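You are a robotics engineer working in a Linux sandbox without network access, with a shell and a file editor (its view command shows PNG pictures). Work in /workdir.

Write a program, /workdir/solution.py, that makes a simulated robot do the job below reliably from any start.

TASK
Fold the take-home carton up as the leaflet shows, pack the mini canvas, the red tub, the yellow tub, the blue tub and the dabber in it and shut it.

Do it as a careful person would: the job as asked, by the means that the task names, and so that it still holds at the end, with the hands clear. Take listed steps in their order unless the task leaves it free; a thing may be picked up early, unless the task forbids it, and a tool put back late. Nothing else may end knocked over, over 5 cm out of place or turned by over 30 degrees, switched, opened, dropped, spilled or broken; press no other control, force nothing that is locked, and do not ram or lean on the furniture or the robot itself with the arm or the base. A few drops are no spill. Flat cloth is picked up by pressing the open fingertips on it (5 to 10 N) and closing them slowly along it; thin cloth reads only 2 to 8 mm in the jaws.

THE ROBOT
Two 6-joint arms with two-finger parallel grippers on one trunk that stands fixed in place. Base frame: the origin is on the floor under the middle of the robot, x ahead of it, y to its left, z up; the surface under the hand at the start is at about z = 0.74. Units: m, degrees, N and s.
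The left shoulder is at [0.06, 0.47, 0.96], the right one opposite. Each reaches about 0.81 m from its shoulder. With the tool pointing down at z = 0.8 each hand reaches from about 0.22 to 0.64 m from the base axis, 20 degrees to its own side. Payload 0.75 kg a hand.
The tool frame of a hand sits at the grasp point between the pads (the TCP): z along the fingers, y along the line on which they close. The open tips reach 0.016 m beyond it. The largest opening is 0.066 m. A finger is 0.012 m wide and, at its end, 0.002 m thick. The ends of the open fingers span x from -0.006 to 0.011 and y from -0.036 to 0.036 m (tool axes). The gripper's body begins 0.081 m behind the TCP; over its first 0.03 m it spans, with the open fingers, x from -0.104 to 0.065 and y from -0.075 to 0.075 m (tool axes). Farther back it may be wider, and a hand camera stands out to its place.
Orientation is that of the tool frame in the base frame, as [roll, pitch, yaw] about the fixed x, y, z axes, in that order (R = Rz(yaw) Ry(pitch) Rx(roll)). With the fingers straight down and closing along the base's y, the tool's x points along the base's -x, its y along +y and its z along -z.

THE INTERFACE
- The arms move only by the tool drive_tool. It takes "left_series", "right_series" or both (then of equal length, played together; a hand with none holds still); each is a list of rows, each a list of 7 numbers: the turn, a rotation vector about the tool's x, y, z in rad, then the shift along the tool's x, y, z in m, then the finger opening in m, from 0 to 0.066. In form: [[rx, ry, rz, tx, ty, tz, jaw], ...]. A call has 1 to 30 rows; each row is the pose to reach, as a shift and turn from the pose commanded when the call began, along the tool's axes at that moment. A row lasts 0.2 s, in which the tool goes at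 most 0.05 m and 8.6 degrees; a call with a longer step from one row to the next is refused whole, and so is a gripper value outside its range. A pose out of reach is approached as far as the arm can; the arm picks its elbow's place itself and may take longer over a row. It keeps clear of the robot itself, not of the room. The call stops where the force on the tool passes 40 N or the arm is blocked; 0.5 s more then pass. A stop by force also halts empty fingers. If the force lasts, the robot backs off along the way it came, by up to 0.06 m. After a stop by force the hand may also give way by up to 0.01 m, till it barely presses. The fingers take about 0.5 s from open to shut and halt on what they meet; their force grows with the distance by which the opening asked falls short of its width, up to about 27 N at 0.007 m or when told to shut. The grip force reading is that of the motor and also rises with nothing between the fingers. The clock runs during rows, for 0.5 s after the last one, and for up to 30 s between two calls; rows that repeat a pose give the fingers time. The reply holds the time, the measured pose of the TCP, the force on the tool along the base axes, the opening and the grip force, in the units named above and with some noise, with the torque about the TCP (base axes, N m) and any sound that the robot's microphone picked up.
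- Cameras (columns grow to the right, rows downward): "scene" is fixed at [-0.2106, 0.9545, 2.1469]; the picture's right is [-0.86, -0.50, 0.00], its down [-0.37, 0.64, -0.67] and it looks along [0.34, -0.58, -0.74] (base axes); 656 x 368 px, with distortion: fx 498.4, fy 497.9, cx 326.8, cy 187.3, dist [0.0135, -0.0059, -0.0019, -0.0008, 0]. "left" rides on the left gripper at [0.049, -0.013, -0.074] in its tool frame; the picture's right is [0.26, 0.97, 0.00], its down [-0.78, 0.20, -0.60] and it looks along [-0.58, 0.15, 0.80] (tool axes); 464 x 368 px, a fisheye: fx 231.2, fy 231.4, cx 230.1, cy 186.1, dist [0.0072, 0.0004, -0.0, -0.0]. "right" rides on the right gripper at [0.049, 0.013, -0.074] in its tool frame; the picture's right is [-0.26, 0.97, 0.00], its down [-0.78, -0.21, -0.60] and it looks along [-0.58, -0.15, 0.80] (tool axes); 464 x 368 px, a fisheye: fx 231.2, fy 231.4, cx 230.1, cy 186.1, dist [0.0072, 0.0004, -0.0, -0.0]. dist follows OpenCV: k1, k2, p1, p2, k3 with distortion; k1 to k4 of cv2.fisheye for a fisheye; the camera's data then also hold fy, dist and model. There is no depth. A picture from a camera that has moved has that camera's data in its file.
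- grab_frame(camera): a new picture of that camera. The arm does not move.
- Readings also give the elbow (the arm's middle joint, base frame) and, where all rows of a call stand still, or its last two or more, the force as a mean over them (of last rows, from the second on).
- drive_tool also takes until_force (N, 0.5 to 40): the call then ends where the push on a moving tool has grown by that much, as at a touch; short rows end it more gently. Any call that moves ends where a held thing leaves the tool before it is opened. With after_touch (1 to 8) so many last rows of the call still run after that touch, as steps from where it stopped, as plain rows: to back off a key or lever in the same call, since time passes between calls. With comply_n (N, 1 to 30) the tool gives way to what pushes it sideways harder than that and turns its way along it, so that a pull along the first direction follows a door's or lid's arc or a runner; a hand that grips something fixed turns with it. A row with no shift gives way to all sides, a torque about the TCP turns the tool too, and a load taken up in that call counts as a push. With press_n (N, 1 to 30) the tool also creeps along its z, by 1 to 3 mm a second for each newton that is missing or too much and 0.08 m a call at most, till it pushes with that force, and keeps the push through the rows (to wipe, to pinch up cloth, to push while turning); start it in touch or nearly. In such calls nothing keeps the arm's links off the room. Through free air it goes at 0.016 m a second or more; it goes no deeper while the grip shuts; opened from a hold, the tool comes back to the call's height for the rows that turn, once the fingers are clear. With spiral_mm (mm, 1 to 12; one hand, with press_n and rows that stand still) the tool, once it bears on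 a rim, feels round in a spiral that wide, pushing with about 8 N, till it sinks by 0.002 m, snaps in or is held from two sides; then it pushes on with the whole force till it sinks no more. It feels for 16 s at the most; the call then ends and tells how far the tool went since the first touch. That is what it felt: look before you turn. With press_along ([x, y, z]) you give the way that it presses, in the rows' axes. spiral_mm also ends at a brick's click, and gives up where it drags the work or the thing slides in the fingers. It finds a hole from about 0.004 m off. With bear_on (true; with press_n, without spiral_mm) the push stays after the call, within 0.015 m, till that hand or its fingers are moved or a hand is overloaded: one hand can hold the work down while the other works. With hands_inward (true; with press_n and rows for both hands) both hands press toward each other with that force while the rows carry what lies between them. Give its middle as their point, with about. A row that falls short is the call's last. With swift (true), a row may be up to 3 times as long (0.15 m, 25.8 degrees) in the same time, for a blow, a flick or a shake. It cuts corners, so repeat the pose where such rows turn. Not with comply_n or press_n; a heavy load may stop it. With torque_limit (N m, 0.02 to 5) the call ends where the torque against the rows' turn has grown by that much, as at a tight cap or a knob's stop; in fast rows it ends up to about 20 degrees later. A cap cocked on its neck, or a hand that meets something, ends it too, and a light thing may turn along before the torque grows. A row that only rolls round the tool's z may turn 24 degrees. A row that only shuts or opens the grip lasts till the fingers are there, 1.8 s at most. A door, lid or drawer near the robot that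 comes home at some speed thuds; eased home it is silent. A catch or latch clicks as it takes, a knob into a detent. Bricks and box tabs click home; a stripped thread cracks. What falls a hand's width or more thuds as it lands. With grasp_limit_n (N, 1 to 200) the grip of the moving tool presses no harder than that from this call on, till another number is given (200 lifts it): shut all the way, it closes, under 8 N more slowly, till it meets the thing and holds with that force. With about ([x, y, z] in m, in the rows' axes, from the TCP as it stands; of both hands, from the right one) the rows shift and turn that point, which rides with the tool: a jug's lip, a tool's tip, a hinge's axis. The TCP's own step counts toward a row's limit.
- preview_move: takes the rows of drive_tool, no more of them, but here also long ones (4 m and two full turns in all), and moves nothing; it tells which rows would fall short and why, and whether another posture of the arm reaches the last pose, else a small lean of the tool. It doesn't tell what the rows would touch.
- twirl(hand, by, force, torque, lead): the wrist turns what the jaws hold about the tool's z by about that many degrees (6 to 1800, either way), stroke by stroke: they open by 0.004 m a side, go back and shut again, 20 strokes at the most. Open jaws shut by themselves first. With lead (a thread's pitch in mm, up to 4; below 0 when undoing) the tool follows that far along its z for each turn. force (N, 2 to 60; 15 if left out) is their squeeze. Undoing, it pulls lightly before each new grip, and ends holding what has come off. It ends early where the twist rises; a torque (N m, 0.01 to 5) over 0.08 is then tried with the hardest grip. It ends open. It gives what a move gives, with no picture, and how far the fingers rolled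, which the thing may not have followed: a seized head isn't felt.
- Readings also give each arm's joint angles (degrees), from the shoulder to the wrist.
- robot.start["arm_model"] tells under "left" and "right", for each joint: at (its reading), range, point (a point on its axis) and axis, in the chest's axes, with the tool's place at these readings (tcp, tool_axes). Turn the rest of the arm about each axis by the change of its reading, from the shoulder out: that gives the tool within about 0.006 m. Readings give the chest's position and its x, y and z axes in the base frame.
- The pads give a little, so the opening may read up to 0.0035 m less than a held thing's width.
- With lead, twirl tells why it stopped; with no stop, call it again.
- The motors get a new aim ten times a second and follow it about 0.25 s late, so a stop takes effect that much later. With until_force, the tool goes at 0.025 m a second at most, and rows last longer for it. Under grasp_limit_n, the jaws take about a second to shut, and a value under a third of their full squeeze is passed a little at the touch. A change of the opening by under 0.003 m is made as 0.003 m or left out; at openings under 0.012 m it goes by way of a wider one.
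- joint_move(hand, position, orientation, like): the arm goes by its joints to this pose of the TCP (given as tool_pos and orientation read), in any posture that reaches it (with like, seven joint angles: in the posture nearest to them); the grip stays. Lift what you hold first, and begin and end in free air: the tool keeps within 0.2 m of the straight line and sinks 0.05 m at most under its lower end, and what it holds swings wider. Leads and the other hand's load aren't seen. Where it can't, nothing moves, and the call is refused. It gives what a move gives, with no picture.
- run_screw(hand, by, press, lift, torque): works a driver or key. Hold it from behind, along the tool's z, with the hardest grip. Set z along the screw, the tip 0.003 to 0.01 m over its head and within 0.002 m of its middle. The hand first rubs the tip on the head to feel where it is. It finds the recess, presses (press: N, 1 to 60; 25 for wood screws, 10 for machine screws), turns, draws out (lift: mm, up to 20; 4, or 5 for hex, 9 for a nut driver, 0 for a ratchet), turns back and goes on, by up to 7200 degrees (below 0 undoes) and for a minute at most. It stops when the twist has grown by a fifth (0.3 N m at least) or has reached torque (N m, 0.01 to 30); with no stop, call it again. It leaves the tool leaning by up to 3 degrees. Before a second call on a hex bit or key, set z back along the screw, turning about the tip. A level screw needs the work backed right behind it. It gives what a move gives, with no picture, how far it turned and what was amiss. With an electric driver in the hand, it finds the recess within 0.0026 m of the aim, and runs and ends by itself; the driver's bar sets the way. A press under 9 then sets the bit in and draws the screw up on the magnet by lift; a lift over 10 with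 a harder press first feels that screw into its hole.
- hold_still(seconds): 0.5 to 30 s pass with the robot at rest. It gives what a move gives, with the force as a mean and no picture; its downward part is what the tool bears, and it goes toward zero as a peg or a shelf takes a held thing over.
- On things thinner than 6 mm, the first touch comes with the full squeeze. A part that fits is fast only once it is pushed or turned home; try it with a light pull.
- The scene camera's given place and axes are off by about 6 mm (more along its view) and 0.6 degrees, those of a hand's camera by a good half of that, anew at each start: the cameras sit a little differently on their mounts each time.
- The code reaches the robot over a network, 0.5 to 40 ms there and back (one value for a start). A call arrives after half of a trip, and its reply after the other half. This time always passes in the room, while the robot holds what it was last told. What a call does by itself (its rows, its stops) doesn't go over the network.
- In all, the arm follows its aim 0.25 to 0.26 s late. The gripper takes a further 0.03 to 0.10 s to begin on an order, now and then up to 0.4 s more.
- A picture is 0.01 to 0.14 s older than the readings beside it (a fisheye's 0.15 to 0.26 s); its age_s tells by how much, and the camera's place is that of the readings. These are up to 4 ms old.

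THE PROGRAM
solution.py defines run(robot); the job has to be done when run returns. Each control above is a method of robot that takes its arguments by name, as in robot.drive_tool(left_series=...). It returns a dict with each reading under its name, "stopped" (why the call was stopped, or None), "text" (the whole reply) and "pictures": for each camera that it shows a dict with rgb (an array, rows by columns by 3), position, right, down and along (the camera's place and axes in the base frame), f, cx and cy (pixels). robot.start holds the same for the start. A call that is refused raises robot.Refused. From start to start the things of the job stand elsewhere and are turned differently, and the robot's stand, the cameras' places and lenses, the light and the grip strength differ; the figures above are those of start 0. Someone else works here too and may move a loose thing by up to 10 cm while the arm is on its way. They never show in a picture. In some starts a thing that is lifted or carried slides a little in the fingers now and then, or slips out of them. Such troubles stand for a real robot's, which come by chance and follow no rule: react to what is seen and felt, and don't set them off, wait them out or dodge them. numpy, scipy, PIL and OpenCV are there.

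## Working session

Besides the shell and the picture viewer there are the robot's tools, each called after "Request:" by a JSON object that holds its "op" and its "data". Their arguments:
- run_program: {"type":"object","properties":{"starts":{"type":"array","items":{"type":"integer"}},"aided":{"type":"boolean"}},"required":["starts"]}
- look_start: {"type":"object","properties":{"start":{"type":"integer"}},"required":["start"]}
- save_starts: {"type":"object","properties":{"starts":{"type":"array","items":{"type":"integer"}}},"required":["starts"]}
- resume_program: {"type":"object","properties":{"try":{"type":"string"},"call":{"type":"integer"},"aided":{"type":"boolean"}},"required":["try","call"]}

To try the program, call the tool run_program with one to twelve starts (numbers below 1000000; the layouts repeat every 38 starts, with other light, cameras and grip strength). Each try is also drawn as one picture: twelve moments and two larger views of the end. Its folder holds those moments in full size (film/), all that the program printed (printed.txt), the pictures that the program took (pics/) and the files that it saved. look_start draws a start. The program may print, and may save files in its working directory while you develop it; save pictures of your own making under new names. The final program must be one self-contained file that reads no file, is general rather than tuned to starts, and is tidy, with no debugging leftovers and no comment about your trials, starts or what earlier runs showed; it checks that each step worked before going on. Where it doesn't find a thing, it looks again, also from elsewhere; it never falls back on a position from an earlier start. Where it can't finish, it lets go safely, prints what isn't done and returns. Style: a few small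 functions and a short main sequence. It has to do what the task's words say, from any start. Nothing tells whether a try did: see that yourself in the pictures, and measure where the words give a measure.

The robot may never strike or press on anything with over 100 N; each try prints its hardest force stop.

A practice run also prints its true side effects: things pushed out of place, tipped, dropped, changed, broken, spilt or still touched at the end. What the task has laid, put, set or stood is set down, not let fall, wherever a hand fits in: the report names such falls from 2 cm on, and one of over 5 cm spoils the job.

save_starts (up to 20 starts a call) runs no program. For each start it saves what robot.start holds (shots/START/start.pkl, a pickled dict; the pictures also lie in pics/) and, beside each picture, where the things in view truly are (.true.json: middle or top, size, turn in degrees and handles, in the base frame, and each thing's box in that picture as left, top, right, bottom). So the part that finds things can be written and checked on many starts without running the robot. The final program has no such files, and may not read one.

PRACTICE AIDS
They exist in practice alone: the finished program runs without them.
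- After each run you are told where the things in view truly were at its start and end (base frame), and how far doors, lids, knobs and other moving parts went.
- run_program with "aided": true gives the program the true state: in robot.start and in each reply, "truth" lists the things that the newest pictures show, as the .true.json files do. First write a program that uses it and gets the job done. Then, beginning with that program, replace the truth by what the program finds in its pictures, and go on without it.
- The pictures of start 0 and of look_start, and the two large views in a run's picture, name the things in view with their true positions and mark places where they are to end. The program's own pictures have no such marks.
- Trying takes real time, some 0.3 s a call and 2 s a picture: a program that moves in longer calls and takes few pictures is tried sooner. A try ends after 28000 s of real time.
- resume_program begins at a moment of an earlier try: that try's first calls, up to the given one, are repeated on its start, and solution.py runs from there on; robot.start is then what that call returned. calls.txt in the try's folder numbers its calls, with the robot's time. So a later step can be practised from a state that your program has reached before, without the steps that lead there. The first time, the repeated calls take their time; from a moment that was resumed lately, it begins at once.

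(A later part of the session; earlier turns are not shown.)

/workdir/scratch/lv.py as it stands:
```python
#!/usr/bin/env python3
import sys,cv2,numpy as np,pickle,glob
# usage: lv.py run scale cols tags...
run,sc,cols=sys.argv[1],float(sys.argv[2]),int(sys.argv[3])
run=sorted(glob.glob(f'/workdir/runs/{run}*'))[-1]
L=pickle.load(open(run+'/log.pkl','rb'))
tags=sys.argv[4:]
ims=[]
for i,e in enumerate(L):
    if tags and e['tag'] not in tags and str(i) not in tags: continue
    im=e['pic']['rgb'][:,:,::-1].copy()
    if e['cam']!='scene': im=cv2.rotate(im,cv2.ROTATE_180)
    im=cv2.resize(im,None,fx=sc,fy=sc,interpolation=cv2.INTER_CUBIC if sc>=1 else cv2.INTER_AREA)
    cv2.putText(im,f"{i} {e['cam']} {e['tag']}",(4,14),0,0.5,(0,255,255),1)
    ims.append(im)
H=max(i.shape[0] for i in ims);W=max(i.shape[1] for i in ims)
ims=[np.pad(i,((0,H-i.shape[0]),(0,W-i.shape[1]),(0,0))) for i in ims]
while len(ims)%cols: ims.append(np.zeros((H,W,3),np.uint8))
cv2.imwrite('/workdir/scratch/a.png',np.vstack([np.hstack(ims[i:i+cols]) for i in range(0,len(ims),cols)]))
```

View /workdir/runs/030_start11/film.png

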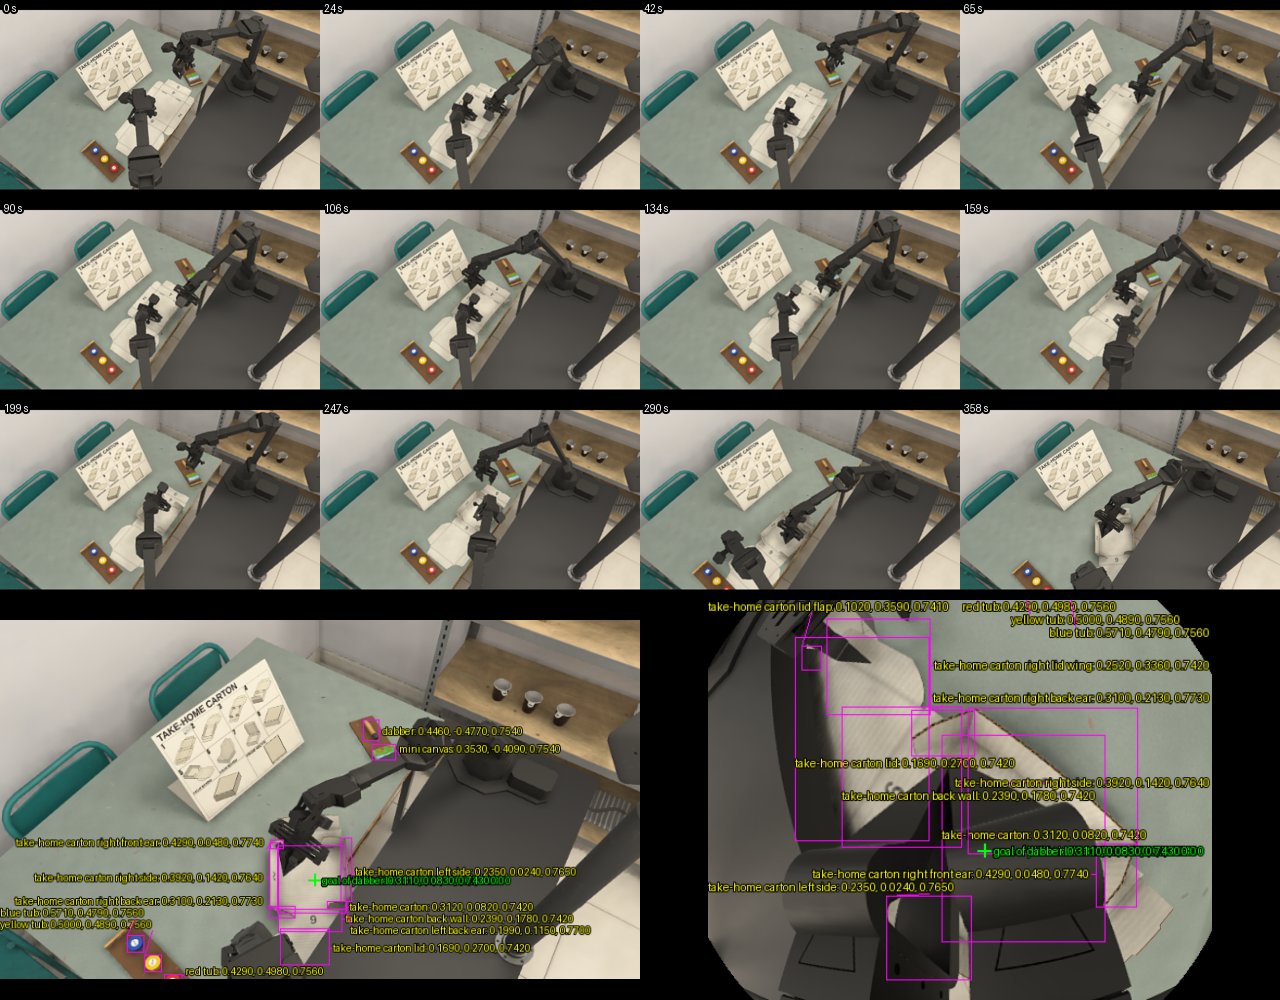

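```bash
cd /workdir; ls -la --time-style=full-iso runs/030_start11 runs/030_start15 runs/030_start8| grep -e film.png -e solution; cut -c1-200 runs/022_start15/log.txt | grep -v '^ see' | head -60; cat sim/sim.py
```

```text
-rw-r--r--  1 agent agent  1434489 1970-01-01 00:00:00.000000000 +0000 film.png
-rw-r--r--  1 agent agent    60062 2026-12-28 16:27:10.378150253 +0000 solution.py
-rw-r--r--  1 agent agent  1338714 1970-01-01 00:00:00.000000000 +0000 film.png
-rw-r--r--  1 agent agent    60062 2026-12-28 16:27:10.038556805 +0000 solution.py
-rw-r--r--  1 agent agent 1343067 1970-01-01 00:00:00.000000000 +0000 film.png
-rw-r--r--  1 agent agent   60062 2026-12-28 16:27:11.215067382 +0000 solution.py
 stance sideL right along -50 lean -18 side 1 score 12.2
 stance sideL left along 70 lean 30 side 1 score 12.7
#98 holding t=96.8 | l [-0 67 7] e[0 -0 1] F[-5 8 21] gap 0.0/20 | sideL=58 | [0.471, -0.068, 0.741] 7.0 0
#103 lay t=100.0 | r [-85 -48 35] e[-0 -4 -4] F[-9 -4 1] gap 41.6/1 | l [-0 67 7] e[0 -1 1] F[-6 12 25] gap 0.0/20 | sideL=75 | [0.471, -0.069, 0.741] 7.0 0
#105 lay t=101.6 | r [-62 -47 37] e[1 -3 -3] F[-13 -5  2] gap 39.7/2 | l [-0 67 7] e[1 -1 1] F[-1 9 25] gap 0.0/20 | sideL=108 | [0.471, -0.069, 0.741] 7.0 0
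#107 lay t=102.7 | r [-48 -47 29] e[-1 -3 -2] F[-11 -5  5] gap 39.7/2 | l [-0 67 7] e[1 -1 1] F[-3 9 24] gap 0.0/19 | sideL=134 | [0.471, -0.069, 0.741] 7.0 0
#109 lay t=104.4 | r [-41 -47 22] e[-3 -3 5] F[-17 -10 22] gap 42.4/6 | l [-1 67 6] e[1 -1 1] F[-4 11 26] gap 0.0/19 | sideL=149 fearL=-32 bearL=-32 | [0.472, -0.069, 0.741] 7.0 0
#111 lay t=105.1 | r [-37 -47 15] e[-1 -3 4] F[-19 -15 28] gap 42.9/8 | l [-0 67 6] e[1 -1 1] F[-6 10 25] gap 0.0/19 | sideL=161 fearL=-77 bearL=-77 | [0.472, -0.069, 0.741] 7.0 0
#114 laid t=106.7 | r [-74 -50 74] e[-2 -4 -4] F[8 5 -5] gap 40.2/0 | sideL=84 fearL=-38 bearL=-38 | [0.472, -0.069, 0.741] 7.0 0
== mark 114 laid
#116 later t=111.6 | r [-75 -50 75] e[-3 -5 -4] F[7 4 -4] gap 40.2/0 | sideL=83 fearL=-38 bearL=-38 | [0.472, -0.069, 0.741] 7.0 0
== mark 116 end
"""Local stand-in for the robot and the carton (development only)."""
import mujoco, numpy as np, cv2, copy, pickle
from scipy.spatial.transform import Rotation as Rot, Slerp
import types
K=types.ModuleType('K')
for f in ('core0','cam0','model0','kin0'): exec(open('/workdir/dev/'+f+'.py').read(),K.__dict__)
pose,inv,apply,rot,HANDS=K.pose,K.inv,K.apply,K.rot,K.HANDS
S=lambda a:' '.join('%.6g'%x for x in np.ravel(a))
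def quat(R): return Rot.from_matrix(R).as_quat()[[3,0,1,2]]
NAME={'sideL':'left side','sideR':'right side','fearL':'left front ear','fearR':'right front ear','bearL':'left back ear','bearR':'right back ear','front':'front wall','top':'wall top','inner':'inner wall','back':'back wall','lid':'lid','flap':'lid flap','wingL':'left lid wing','wingR':'right lid wing'}
LEN={'side':187,'fear':43,'bear':43,'fron':187,'top':180,'inne':180,'back':184,'lid':173,'flap':163,'wing':171}
DEF=dict(mu_f=1.1,mu_t=.7,mu_c=.4,My=.0035,ear=4.3,limit=178,neg=-60,setk=.52,kp=[58,175,150,60,37,10.4],fr=[.2,2.6,1.3,.6,.25,.13],sag=.76,off=0.,edge=.28,C=(.40,-.08,0.),seed=0,items=None,boards=None)
LIM=np.array([[-175,175],[-104,70],[2,178],[-175,175],[-105,126],[-175,175]])
def xml(P):
    A=[];B=[];act=[];eq=[];ex=[]
    for s,n in((1,'p'),(-1,'m')):
        v=[(x,s*y,z) for z,xs,ys in((16,(-1.2,8.6),(0,2.2)),(-60,(-27.5,24.5),(7,33))) for x in xs for y in ys]
        A.append(f'<mesh name="f{n}" vertex="{S(np.array(v)/1000)}"/>')
    for h in HANDS:
        ct,ca=(2,1|4|8) if h=='left' else (4,1|2|8)
        def g(name,body,rgb='.25 .25 .28',mu=.5): return f'<geom name="{h}:{name}" {body} contype="{ct}" conaffinity="{ca}" rgba="{rgb} 1" priority="2" friction="{mu} .002 .0001" mass="0"/>'
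        def box(name,x,y,z,rgb='.3 .3 .33'):
            b=np.array([x,y,z])/1000; return g(name,f'type="box" pos="{S(b.mean(1))}" size="{S(abs(b[:,1]-b[:,0])/2)}"',rgb)
        I=lambda m,p='0 0 0',i=1e-3:f'<inertial pos="{p}" mass="{m}" diaginertia="{i} {i} {i}"/>'
        def J(i,ax): return f'<joint name="{h}{i}" axis="{ax}" damping="{P["kp"][i]*.1}" armature="{[.1,.395,.383,.14,.02,.01][i]}" frictionloss="{P["fr"][i]}" solreffriction=".004 1" solimpfriction=".99 .999 .001"/>'
        col='.45 .2 .2' if h=='right' else '.2 .25 .5'
        fing=''.join(f'<body name="{h}f{n}" gravcomp="1">{I(.05,i=1e-5)}<joint name="{h}f{n}" type="slide" axis="0 {s} 0" range="-.0005 .0331" armature=".2" damping="150"/>{g("finger"+n,f"""type="mesh" mesh="f{n}" """,col,P["mu_f"])}{box("root"+n,(-25,22),(s*7,s*30),(-81,-60))}</body>' for s,n in((1,'p'),(-1,'m')))
        B.append(f'''<body pos="{S(K.SHOULDER[h])}" gravcomp="1">{I(.5)}{J(0,"0 0 1")}
<body gravcomp="1">{I(.8,".02 0 .2",.007)}{J(1,"0 1 0")}{g("upper",'type="capsule" size=".028" fromto="0 0 0 0 0 .3"')}
<body pos=".06 0 .3" gravcomp="1">{I(.3,".1 0 0")}{J(2,"0 1 0")}{g("fore",'type="capsule" size=".028" fromto="0 0 0 .3 0 0"')}
<body pos=".2 0 0" gravcomp="1">{I(.4,".05 0 0")}{J(3,"1 0 0")}
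<body pos=".1 0 0" gravcomp="1">{I(.12,".04 0 0",1e-4)}{J(4,"0 1 0")}
<body gravcomp="1">{I(.6,".1 0 0")}{J(5,"1 0 0")}
<body name="{h}" pos="{K.HAND} 0 0" quat="{S(quat(K.TOOL))}">
{box("rail",(-20,20),(-75,75),(-103,-81))}{box("motor",(-35,15),(-16,16),(-140,-95))}{box("housing",(-104,-45),(-28,28),(-142,-98))}{box("fisheye",(20,65),(-28,28),(-99,-76),".1 .4 .1")}
{g("wrist",'type="capsule" size=".03" fromto="0 0 -.14 0 0 -.2"')}{fing}</body></body></body></body></body></body></body>''')
        act+= [f'<position joint="{h}{i}" kp="{P["kp"][i]}"/>' for i in range(6)]+[f'<position joint="{h}fp" kp="15400" forcelimited="true" forcerange="-54 54"/>']
        eq.append(f'<joint joint1="{h}fp" joint2="{h}fm" solref=".004 1" solimp=".999 .9999 .001"/>')
    def panel(n):
        par,hp,ax,o=K.PANELS[n]
        if n=='inner': polys=[np.array([(-89.7,-151.5),(89.7,-151.5),(86.6,-196.1),(-86.6,-196.1)])/1000]
        else: polys=[o]
        t=f'<body name="{n}" '+(f'pos="{P["C"][0]} {P["C"][1]} .74" quat="{S(quat(rot([0,0,1],P["C"][2])))}"><freejoint name="base"/>' if par is None else
           f'><joint name="{n}" pos="{S(hp)}" axis="{S(ax)}" range="{P["neg"]} {100 if n in("top","inner") and P.get("stiff_top") else P["limit"]}" armature="3e-5" damping=".004" stiffness="1" frictionloss="{.012*LEN[n[:4]]/187}" solreflimit=".004 1" solimplimit=".99 .999 .001"/>')
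        for k,o in enumerate(polys):
            A.append(f'<mesh name="{n}{k}" vertex="{S([(x,y,z) for x,y in o for z in (0,K.CARD)])}"/>')
            t+=f'<geom name="{n}" type="mesh" mesh="{n}{k}" density="170" contype="1" conaffinity="15" rgba=".95 .93 .88 1" friction="{P["mu_c"]} .002 .0001"/>'
        return t+''.join(panel(c) for c,p in K.PANELS.items() if p[0]==n)+'</body>'
    B.append(panel('base'))
    for a,b in(('front','inner'),('base','top')): ex.append(f'<exclude body1="{a}" body2="{b}"/>')
    for name,(x,y,yaw) in (P['items'] or {}).items():
        sh='type="cylinder" size=".018 .01"' if 'tub' in name else 'type="box" size=".035 .025 .008"' if 'canvas' in name else 'type="box" size=".045 .0085 .0085"'
        B.append(f'<body name="{name}" pos="{x} {y} .7565" quat="{S(quat(rot([0,0,1],yaw)))}"><freejoint/><geom name="{name}" {sh} mass=".02" contype="1" conaffinity="15" rgba=".8 .5 .1 1" friction=".5"/></body>')
    W=''.join(f'<geom name="board{k}" type="box" size=".045 .12 .003" pos="{x} {y} .743" quat="{S(quat(rot([0,0,1],yaw)))}" contype="8" conaffinity="7" rgba=".5 .3 .15 1"/>' for k,(x,y,yaw) in enumerate(P['boards'] or []))
    return f'''<mujoco><option timestep=".002" cone="elliptic" impratio="10" integrator="implicitfast" noslip_iterations="0"><flag multiccd="enable"/></option>
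<default><geom solref=".008 1" solimp=".995 .999 .0005" condim="3"/></default><asset>{"".join(A)}</asset><worldbody>
<geom name="table" type="box" pos="{P["edge"]+.5} 0 .72" size=".5 .8 .02" contype="8" conaffinity="7" priority="1" friction="{P["mu_t"]} .002 .0001" rgba=".5 .65 .58 1"/>
<geom name="platform" type="box" pos="0 0 .79" size=".18 .6 .04" contype="8" conaffinity="7" rgba=".35 .35 .35 1"/>{W}
{"".join(B)}</worldbody><contact>{"".join(ex)}</contact><equality>{"".join(eq)}</equality><actuator>{"".join(act)}</actuator></mujoco>'''
class Refused(Exception): pass
class Sim:
    Refused=Refused; is_sim=True
    def __init__(s,**kw):
        s.P=P={**DEF,**kw}; s.m=m=mujoco.MjModel.from_xml_string(xml(P)); s.d=d=mujoco.MjData(m)
        s.rng=np.random.default_rng(P['seed'])
        s.off={h:s.rng.normal(size=6)*[.35,.35,.5,1.2,1.2,1.2]*P['off'] for h in HANDS}
        s.qa={h:m.joint(h+'0').qposadr[0] for h in HANDS}; s.va={h:m.joint(h+'0').dofadr[0] for h in HANDS}; s.ua={'left':0,'right':7}
        s.names=[n for n in K.PANELS if n!='base']; s.ca=np.array([m.joint(n).qposadr[0] for n in s.names]); s.cj=np.array([m.joint(n).id for n in s.names])
        s.My=np.array([P['My']*LEN[n[:4]]/187*(P['ear'] if 'ear' in n else 1) for n in s.names])
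        s.hi=np.full(14,14.); s.rest=np.zeros(14); s.latched=False
        s.cmd={};s.q={};s.jaw={};s.limit={h:27. for h in HANDS}
        for h,p in(('left',[.33,.11,.98]),('right',[.40,-.23,.98])): s.place(h,pose(K.down(),p),.066)
        s.queue=[]; s.hits={}; s.frames=[]; s.watch=None; s.peak=0
        s.crease(); mujoco.mj_forward(m,d); s.wait(.1); s.start=s.reply(None)
    def place(s,h,T,jaw):
        q=K.solve(h,T)[0]; s.cmd[h]=T; s.q[h]=q; s.jaw[h]=jaw; a=s.qa[h]
        s.d.qpos[a:a+6]=s.mj(h,q); s.d.qpos[a+6:a+8]=jaw/2; s.d.ctrl[s.ua[h]:s.ua[h]+7]=[*s.mj(h,q),jaw/2]; s.queue=[]
    def setfold(s,ang):
        for n,a in ang.items():
            i=s.names.index(n); s.d.qpos[s.ca[i]]=np.radians(a); s.rest[i]=a; s.hi[i]=a/.6+14; s.rest[i]=min(a,46) if a==90 else a
        s.crease(); mujoco.mj_forward(s.m,s.d)
    def mj(s,h,q): return np.radians(q+s.off[h]-[0,0,90,0,0,0])
    def joints(s,h): return np.degrees(s.d.qpos[s.qa[h]:s.qa[h]+6])-s.off[h]+[0,0,90,0,0,0]
    def ang(s): return dict(zip(s.names,np.degrees(s.d.qpos[s.ca])))
    def crease(s):
        th=np.degrees(s.d.qpos[s.ca]); k=s.P['setk']
        s.rest=np.maximum(s.rest,np.where(th>s.rest,.6*(th-14),-99)); s.rest=np.minimum(s.rest,np.where(th>0,th+12+.2*th,np.where(th<-14,.6*(th+14),th+14)))
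        stiff=s.My*57.3; rest=s.rest.copy()
        i=[s.names.index(n) for n in('front','top','inner')]
        if not s.latched and abs(th[i[0]]-90)<6 and abs(th[i].sum()-270)<3 and abs(th[i[0]]+th[i[1]]-180)<20: s.latched=True; s.click=True
        if s.latched: rest[i]=90; stiff[i]=[10,3,3]
        s.m.jnt_stiffness[s.cj]=stiff; s.m.qpos_spring[s.ca]=np.radians(rest)
    def body(s,n): b=s.d.body(n); return pose(b.xmat.reshape(3,3),b.xpos)
    def wrench(s,h):
        q=s.joints(h); T,P,A=K.chain(h,q); J=np.vstack([np.cross(A,T[:3,3]-P).T,A.T]); u=s.ua[h]
        tau=s.d.actuator_force[u:u+6]+s.d.qfrc_applied[s.va[h]:s.va[h]+6]*.5-np.array(s.P['kp'])*.1*s.d.qvel[s.va[h]:s.va[h]+6]
        W=np.diag([1,1,1,.02,.02,.02]); Jt=J.T@W
        return -W@np.linalg.solve(Jt.T@Jt+2e-3*np.eye(6),Jt.T@tau)
    def contacts(s):
        out={}; f=np.zeros(6)
        for i,c in enumerate(s.d.contact):
            mujoco.mj_contactForce(s.m,s.d,i,f); a,b=s.m.geom(c.geom1).name,s.m.geom(c.geom2).name
            F=c.frame.reshape(3,3).T@f[:3]
            if ':' in b and ':' not in a: a,b,F=b,a,-F
            out[a,b]=out.get((a,b),0)+F
        return out
    def touch(s):
        R=s.body('base')[:3,:3]
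        return ' '.join(f'{a[0]+a[a.index(":"):] if ":" in a else a}>{b}{(R.T@F).round(0).astype(int).tolist()}'.replace(', ',',').replace('finger','') for (a,b),F in s.contacts().items() if np.linalg.norm(F)>.6 and 'table' not in (a,b) or (':' in a and np.linalg.norm(F)>.6))
    def tick(s):
        """0.02 s"""
        s.queue.append({h:np.r_[s.mj(h,s.q[h]),s.jaw[h]/2-(.004 if s.jaw[h]<=0 else 0)] for h in HANDS})
        if len(s.queue)>7:
            c=s.queue.pop(0)
            for h in HANDS:
                u=s.ua[h]; s.d.ctrl[u:u+7]=c[h]; s.m.actuator_forcerange[u+6]=[-2*s.limit[h]-.1,54]
                s.d.qfrc_applied[s.va[h]+1]=s.P['sag']
        for k in range(2): s.crease(); mujoco.mj_step(s.m,s.d,5)
        s.n=getattr(s,'n',0)+1
        if s.n%5==0:
            for (a,b),F in s.contacts().items():
                if ':' in a and ('finger' not in a or ':' in b or b=='platform'): s.hits[a,b]=max(s.hits.get((a,b),0),round(np.linalg.norm(F),1))
            if s.watch: s.watch(s)
    def wait(s,t):
        for _ in range(round(t/.02)): s.tick()
    def truth(s):
        C=s.body('base'); out=[dict(name='take-home carton',centre=apply(C,[0,0,.0014]).round(3).tolist(),yaw=round(float(np.degrees(np.arctan2(C[1,0],C[0,0])))),tilt=round(float(np.degrees(np.arccos(min(1,C[2,2]))))))]
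        return out+[dict(name='take-home carton '+NAME[n],now=round(float(a),1)) for n,a in s.ang().items()]
    def reply(s,stopped,text=''):
        r=dict(stopped=stopped,text=text,clock=round(s.d.time,2),pictures={},truth=s.truth())
        if getattr(s,'click',False): r['text']+='\nsound: a click'; s.click=False
        for h in HANDS:
            q=s.joints(h); T=K.chain(h,q)[0]; w=s.wrench(h); a=s.qa[h]; qq=q*([-1,1,1,-1,1,-1] if h=='left' else 1)
            r.update({h+'_tool_pos':T[:3,3].round(4).tolist(),h+'_orientation':Rot.from_matrix(T[:3,:3]).as_euler('xyz',degrees=True).round(1).tolist(),h+'_wrist_force':w[:3].round(1).tolist(),h+'_ft_torque':w[3:].round(2).tolist(),
              h+'_finger_gap':round(max(0,s.d.qpos[a+6]+s.d.qpos[a+7]),4),h+'_grasp_force':round(max(0,-s.d.actuator_force[s.ua[h]+6]/2),1),h+'_joint angles':np.insert(qq,2,0).round(1).tolist()})
        return r
    def ik(s,h,T):
        q,L=K.solve(h,T,s.q[h]); bad=(q<LIM[:,0])|(q>LIM[:,1])
        if L>.604: return None,'too far'
        if bad.any(): return None,f'joint {bad.argmax()} at its end {q.round(0)}'
        if abs(q-s.q[h]).max()>25: return None,f'posture {s.q[h].round(0)} {q.round(0)}'
        return q,''
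    def drive_tool(s,left_series=None,right_series=None,until_force=None,grasp_limit_n=None,swift=False,**kw):
        assert not kw,kw
        ser={h:np.array(x) for h,x in(('left',left_series),('right',right_series)) if x is not None}; n=len(next(iter(ser.values())))
        if not 1<=n<=30 or any(len(x)!=n for x in ser.values()): raise Refused('rows')
        path={h:[s.cmd[h]]+[s.cmd[h]@pose(Rot.from_rotvec(r[:3]).as_matrix(),r[3:6]) for r in x] for h,x in ser.items()}
        k=3 if swift else 1
        for h,P in path.items():
            if (ser[h][:,6]<0).any() or (ser[h][:,6]>.066).any(): raise Refused('jaw')
            for a,b in zip(P,P[1:]):
                D=inv(a)@b; rv=np.degrees(Rot.from_matrix(D[:3,:3]).as_rotvec())
                if np.linalg.norm(D[:3,3])>.05*k or np.linalg.norm(rv)>(24 if np.linalg.norm(rv[:2])<.01 else 8.6*k): raise Refused(f'long step {D[:3,3]} {rv}')
            if grasp_limit_n: s.limit[h]=min(27.,grasp_limit_n)
        F0={h:s.wrench(h)[:3] for h in ser}; stopped=None; text=''
        for i in range(n):
            D={h:inv(P[i])@P[i+1] for h,P in path.items()}; steps=10
            if until_force: steps=max(10,int(max(np.linalg.norm(x[:3,3]) for x in D.values())/.025/.02))
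            j0=dict(s.jaw); rv={h:Rot.from_matrix(x[:3,:3]).as_rotvec() for h,x in D.items()}
            for t in np.arange(1,steps+1)/steps:
                for h in ser:
                    T=path[h][i]@pose(Rot.from_rotvec(rv[h]*t).as_matrix(),D[h][:3,3]*t); q,why=s.ik(h,T)
                    if q is None:
                        text=text or f'{h} hand out of reach: row {i+1} {why}'
                        q=s.q[h]+np.clip(np.clip(K.solve(h,T,s.q[h])[0],LIM[:,0],LIM[:,1])-s.q[h],-3,3)
                    s.q[h]=q; s.cmd[h]=T; s.jaw[h]=ser[h][i,6]
                s.tick()
                if s.n%2==0:
                    for h in ser:
                        F=s.wrench(h)[:3]; d=path[h][i+1][:3,3]-path[h][i][:3,3]; s.peak=max(s.peak,np.linalg.norm(F))
                        if np.linalg.norm(F)>40 and np.linalg.norm(F)>np.linalg.norm(F0[h]): stopped='force'
                        if until_force and np.linalg.norm(d)>1e-6 and -(F-F0[h])@d/np.linalg.norm(d)>until_force: stopped='touch'
                if stopped: break
            if stopped: break
            if all(np.allclose(x,np.eye(4),atol=1e-7) for x in D.values()) and any(j0[h]!=s.jaw[h] for h in ser): s.wait(.4)
        if stopped:
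            for h in ser: s.q[h]=s.joints(h); s.cmd[h]=K.chain(h,s.q[h])[0]
        s.wait(.5); return s.reply(stopped,text)
    def hold_still(s,seconds): s.wait(seconds); return s.reply(None)
    def picture(s,h):
        if not hasattr(Sim,'PIC'):
            Sim.PIC=pickle.load(open('/workdir/shots/3/start.pkl','rb'))['pictures']; x,y=np.meshgrid(np.arange(464),np.arange(368))
            Sim.RAY={k:K.Cam(Sim.PIC[k]).ray(np.c_[x.ravel(),y.ravel()]) for k in HANDS}
        sg=1 if h=='left' else -1
        M=pose(Rot.from_matrix(np.array([[.26*sg,.97,0],[-.78,.205*sg,-.6],[-.58,.15*sg,.8]]).T).as_matrix(),[.049,-.013*sg,-.074])
        E=s.body(h)@M; rays=Sim.RAY[h]@E[:3,:3].T; gid,dist,nrm=s.cast(E[:3,3],rays,(h+':fisheye',h+':rail','platform'))
        im=s.m.geom_rgba[gid,:3].copy(); im[gid<0]=.6
        for i in np.unique(gid[gid>=0]):
            n=s.m.geom(i).name; j=np.flatnonzero(gid==i)
            if ':' in n: im[j]=.17
            if n in K.PANELS:
                F=s.body(n); p=apply(inv(F),E[:3,3]+rays[j]*dist[j,None]); im[j[abs(nrm[j]@F[:3,2])<.5]]=[.4,.3,.2]
                if n=='base':
                    for o in K.SLOTS: im[j[K.inside(o,p[:,:2])]]=[.3,.38,.35]
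                else:
                    _,hp,ax,_=K.PANELS[n]; im[j[abs((p-hp)@np.cross(ax,[0,0,1]))<.001]]*=.88
        im=(im*(.6+.38*abs(nrm@K.unit([.3,.2,.9])))[:,None]).reshape(368,464,3)*255
        im=(cv2.GaussianBlur(im,(0,0),.8)+s.rng.normal(size=im.shape)*2).clip(0,255).astype(np.uint8)
        E=K.chain(h,s.joints(h))[0]@M
        return dict(Sim.PIC[h],rgb=im,position=E[:3,3],right=E[:3,0],down=E[:3,1],along=E[:3,2])
    def grab_frame(s,camera): return dict(s.reply(None),pictures={camera:s.picture(camera)})
    def state(s):
        keep={k:copy.deepcopy(v) for k,v in s.__dict__.items() if k not in('m','d','watch','frames')}
        return keep,s.d.qpos.copy(),s.d.qvel.copy(),s.d.ctrl.copy(),s.d.time
    def restore(s,st):
        s.__dict__.update(copy.deepcopy(st[0])); s.d.qpos[:],s.d.qvel[:],s.d.ctrl[:],s.d.time=st[1:]; s.crease(); mujoco.mj_forward(s.m,s.d)
    def hulls(s):
        from scipy.spatial import ConvexHull
        H=[]; ring=np.c_[np.cos(np.arange(12)*np.pi/6),np.sin(np.arange(12)*np.pi/6)]
        for i in range(s.m.ngeom):
            t,z=s.m.geom_type[i],s.m.geom_size[i]
            if t==7: k=s.m.geom_dataid[i]; v=s.m.mesh_vert[s.m.mesh_vertadr[k]:][:s.m.mesh_vertnum[k]]
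            elif t==6: v=np.array([(a,b,c) for a in(-1,1) for b in(-1,1) for c in(-1,1)])*z
            else: v=np.array([(*(r*z[0]*k),e*(z[1]+(z[0]*l if t==3 else 0))) for r in ring for e in(-1,1) for k,l in(((1,0),(.6,.8)) if t==3 else((1,0),))])
            H.append(np.unique(ConvexHull(v).equations.round(6),axis=0))
        return H
    def cast(s,eye,rays,hide=('platform',)):
        if not hasattr(Sim,'H') or len(Sim.H)!=s.m.ngeom: Sim.H=s.hulls()
        n=len(rays); gid=np.full(n,-1); dist=np.full(n,9.); nrm=np.zeros((n,3))
        for i,E in enumerate(Sim.H):
            if any(k in s.m.geom(i).name for k in hide): continue
            c=s.d.geom_xpos[i]-eye; R=s.d.geom_xmat[i].reshape(3,3); b=rays@c
            j=np.flatnonzero(c@c-b*b<s.m.geom_rbound[i]**2); N=E[:,:3]@R.T
            den=rays[j]@N.T; den[den==0]=1e-12; t=(N@c-E[:,3])/den
            tin=np.where(den<0,t,-9); k=tin.argmax(1); tin=tin.max(1); ok=(tin<np.where(den>0,t,9).min(1))&(tin>0)&(tin<dist[j])
            j=j[ok]; gid[j]=i; dist[j]=tin[ok]; nrm[j]=N[k[ok]]
        return gid,dist,nrm
    def view(s,az=200,el=30,at=(0,0,30),width=.5,size=(320,240),tag=''):
        C=s.body('base'); c=C[:3,3]+np.array(at)/1000; d=-rot([0,0,1],az)@rot([0,1,0],-el)@[1,0,0]
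        r=K.unit(np.cross(d,[0,0,1])); dn=np.cross(d,r); W,H=size; D=1.2
        x,y=np.meshgrid(np.arange(W)-W/2,np.arange(H)-H/2); rays=d*D+(x[...,None]*r+y[...,None]*dn)*width/W
        rays=(rays/np.linalg.norm(rays,axis=-1,keepdims=True)).reshape(-1,3)
        gid,dist,nrm=s.cast(c-d*D,rays,('platform','upper'))
        im=(s.m.geom_rgba[gid,:3]*(.55+.3*abs(nrm@K.unit([.3,.5,.8]))+.25*abs(nrm@d))[:,None]).clip(0,1); im[gid<0]=.85
        im=im.reshape(H,W,3); G=gid.reshape(H,W); e=(G!=np.roll(G,1,0))|(G!=np.roll(G,1,1)); im[e]*=.55
        im=np.ascontiguousarray((im[...,::-1]*255).astype(np.uint8)); cv2.putText(im,tag,(3,12),0,.42,(0,0,200),1)
        s.frames.append(im); return im
    def sheet(s,cols=4,fn='/workdir/scratch/a.png'):
        ims=list(s.frames)
        while len(ims)%cols: ims.append(ims[0]*0)
        cv2.imwrite(fn,np.vstack([np.hstack(ims[i:i+cols]) for i in range(0,len(ims),cols)]))
if __name__=='__main__':
    import time; t=time.time(); s=Sim(); print(time.time()-t, s.m.body_subtreemass[s.m.body('base').id]); t=time.time(); s.wait(2); print(time.time()-t)
    print(s.reply(None)); t=time.time(); s.view(width=.9); s.setfold({n:90 for n in s.names if n not in('lid',)}); s.view(az=-60,width=.9); print(time.time()-t); s.wait(1); print(s.ang(),s.touch()); s.view(az=-60); s.sheet(3)
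```

```bash
cd /workdir; grep -n -e '^ see' -e mark -e SCOOP runs/030_start8/log.txt | cut -c1-120; python3 scratch/lv.py 030_start8 0.7 4 hook hooked hold scooped
```

```text
3: see left slide 0.84 err [ 0.4 -0.2 -5.3] [ 0.7 -5.3  0.7]
4: see right slide 0.82 err [-2.   1.  -2.4] [ 2.2 -6.5  1.6]
13:== mark 12 slid
17: see left hold 0.95 err [ 0.6 -3.9 -4.5] [-5.4 -4.1 -2.2]
19: see right scoop 0.82 err [-2.1  1.  -3. ] [ 5.3 -6.6 -1.5]
20: see right low 0.73 err [-2.1  1.2 -2.9] [ 4.6 -6.7 -1.7]
21: see right scooped 0.81 err [-2.3  1.1 -3. ] [ 4.6 -7.1 -1.4]
22:SCOOP sideL lean 0 yaw 0 N9 firm 4.9 F7 g2.8 0.1 -0.0 -> 0.2 [0.396, -0.064] -2.0
23: see right low 0.75 err [-2.2  1.1 -3. ] [ 4.7 -6.9 -1.6]
24: see right scooped 0.95 err [-2.3  1.  -2.6] [ 5.  -7.6 -1.5]
25:SCOOP sideL lean 0 yaw 0 N3 firm 7.5 F11 g5.8 6.4 0.1 -> 20.1 [0.398, -0.065] -1.0
26:== mark 40 scooped
30: see left hold 0.93 err [ 0.7 -3.7 -4.4] [-5.5 -4.2 -2.6]
32: see right hook 0.90 err [-0.9  2.5 -1.8] [ 1.4 -2.1 -0.2]
33: see right hooked 0.95 err [-0.9  2.8 -1.8] [ 1.2 -3.3 -1. ]
45:    g.aid(); assert A(n)>lo,(n,A(n)); mark(g,tag or n)
49:== mark 56 end
```

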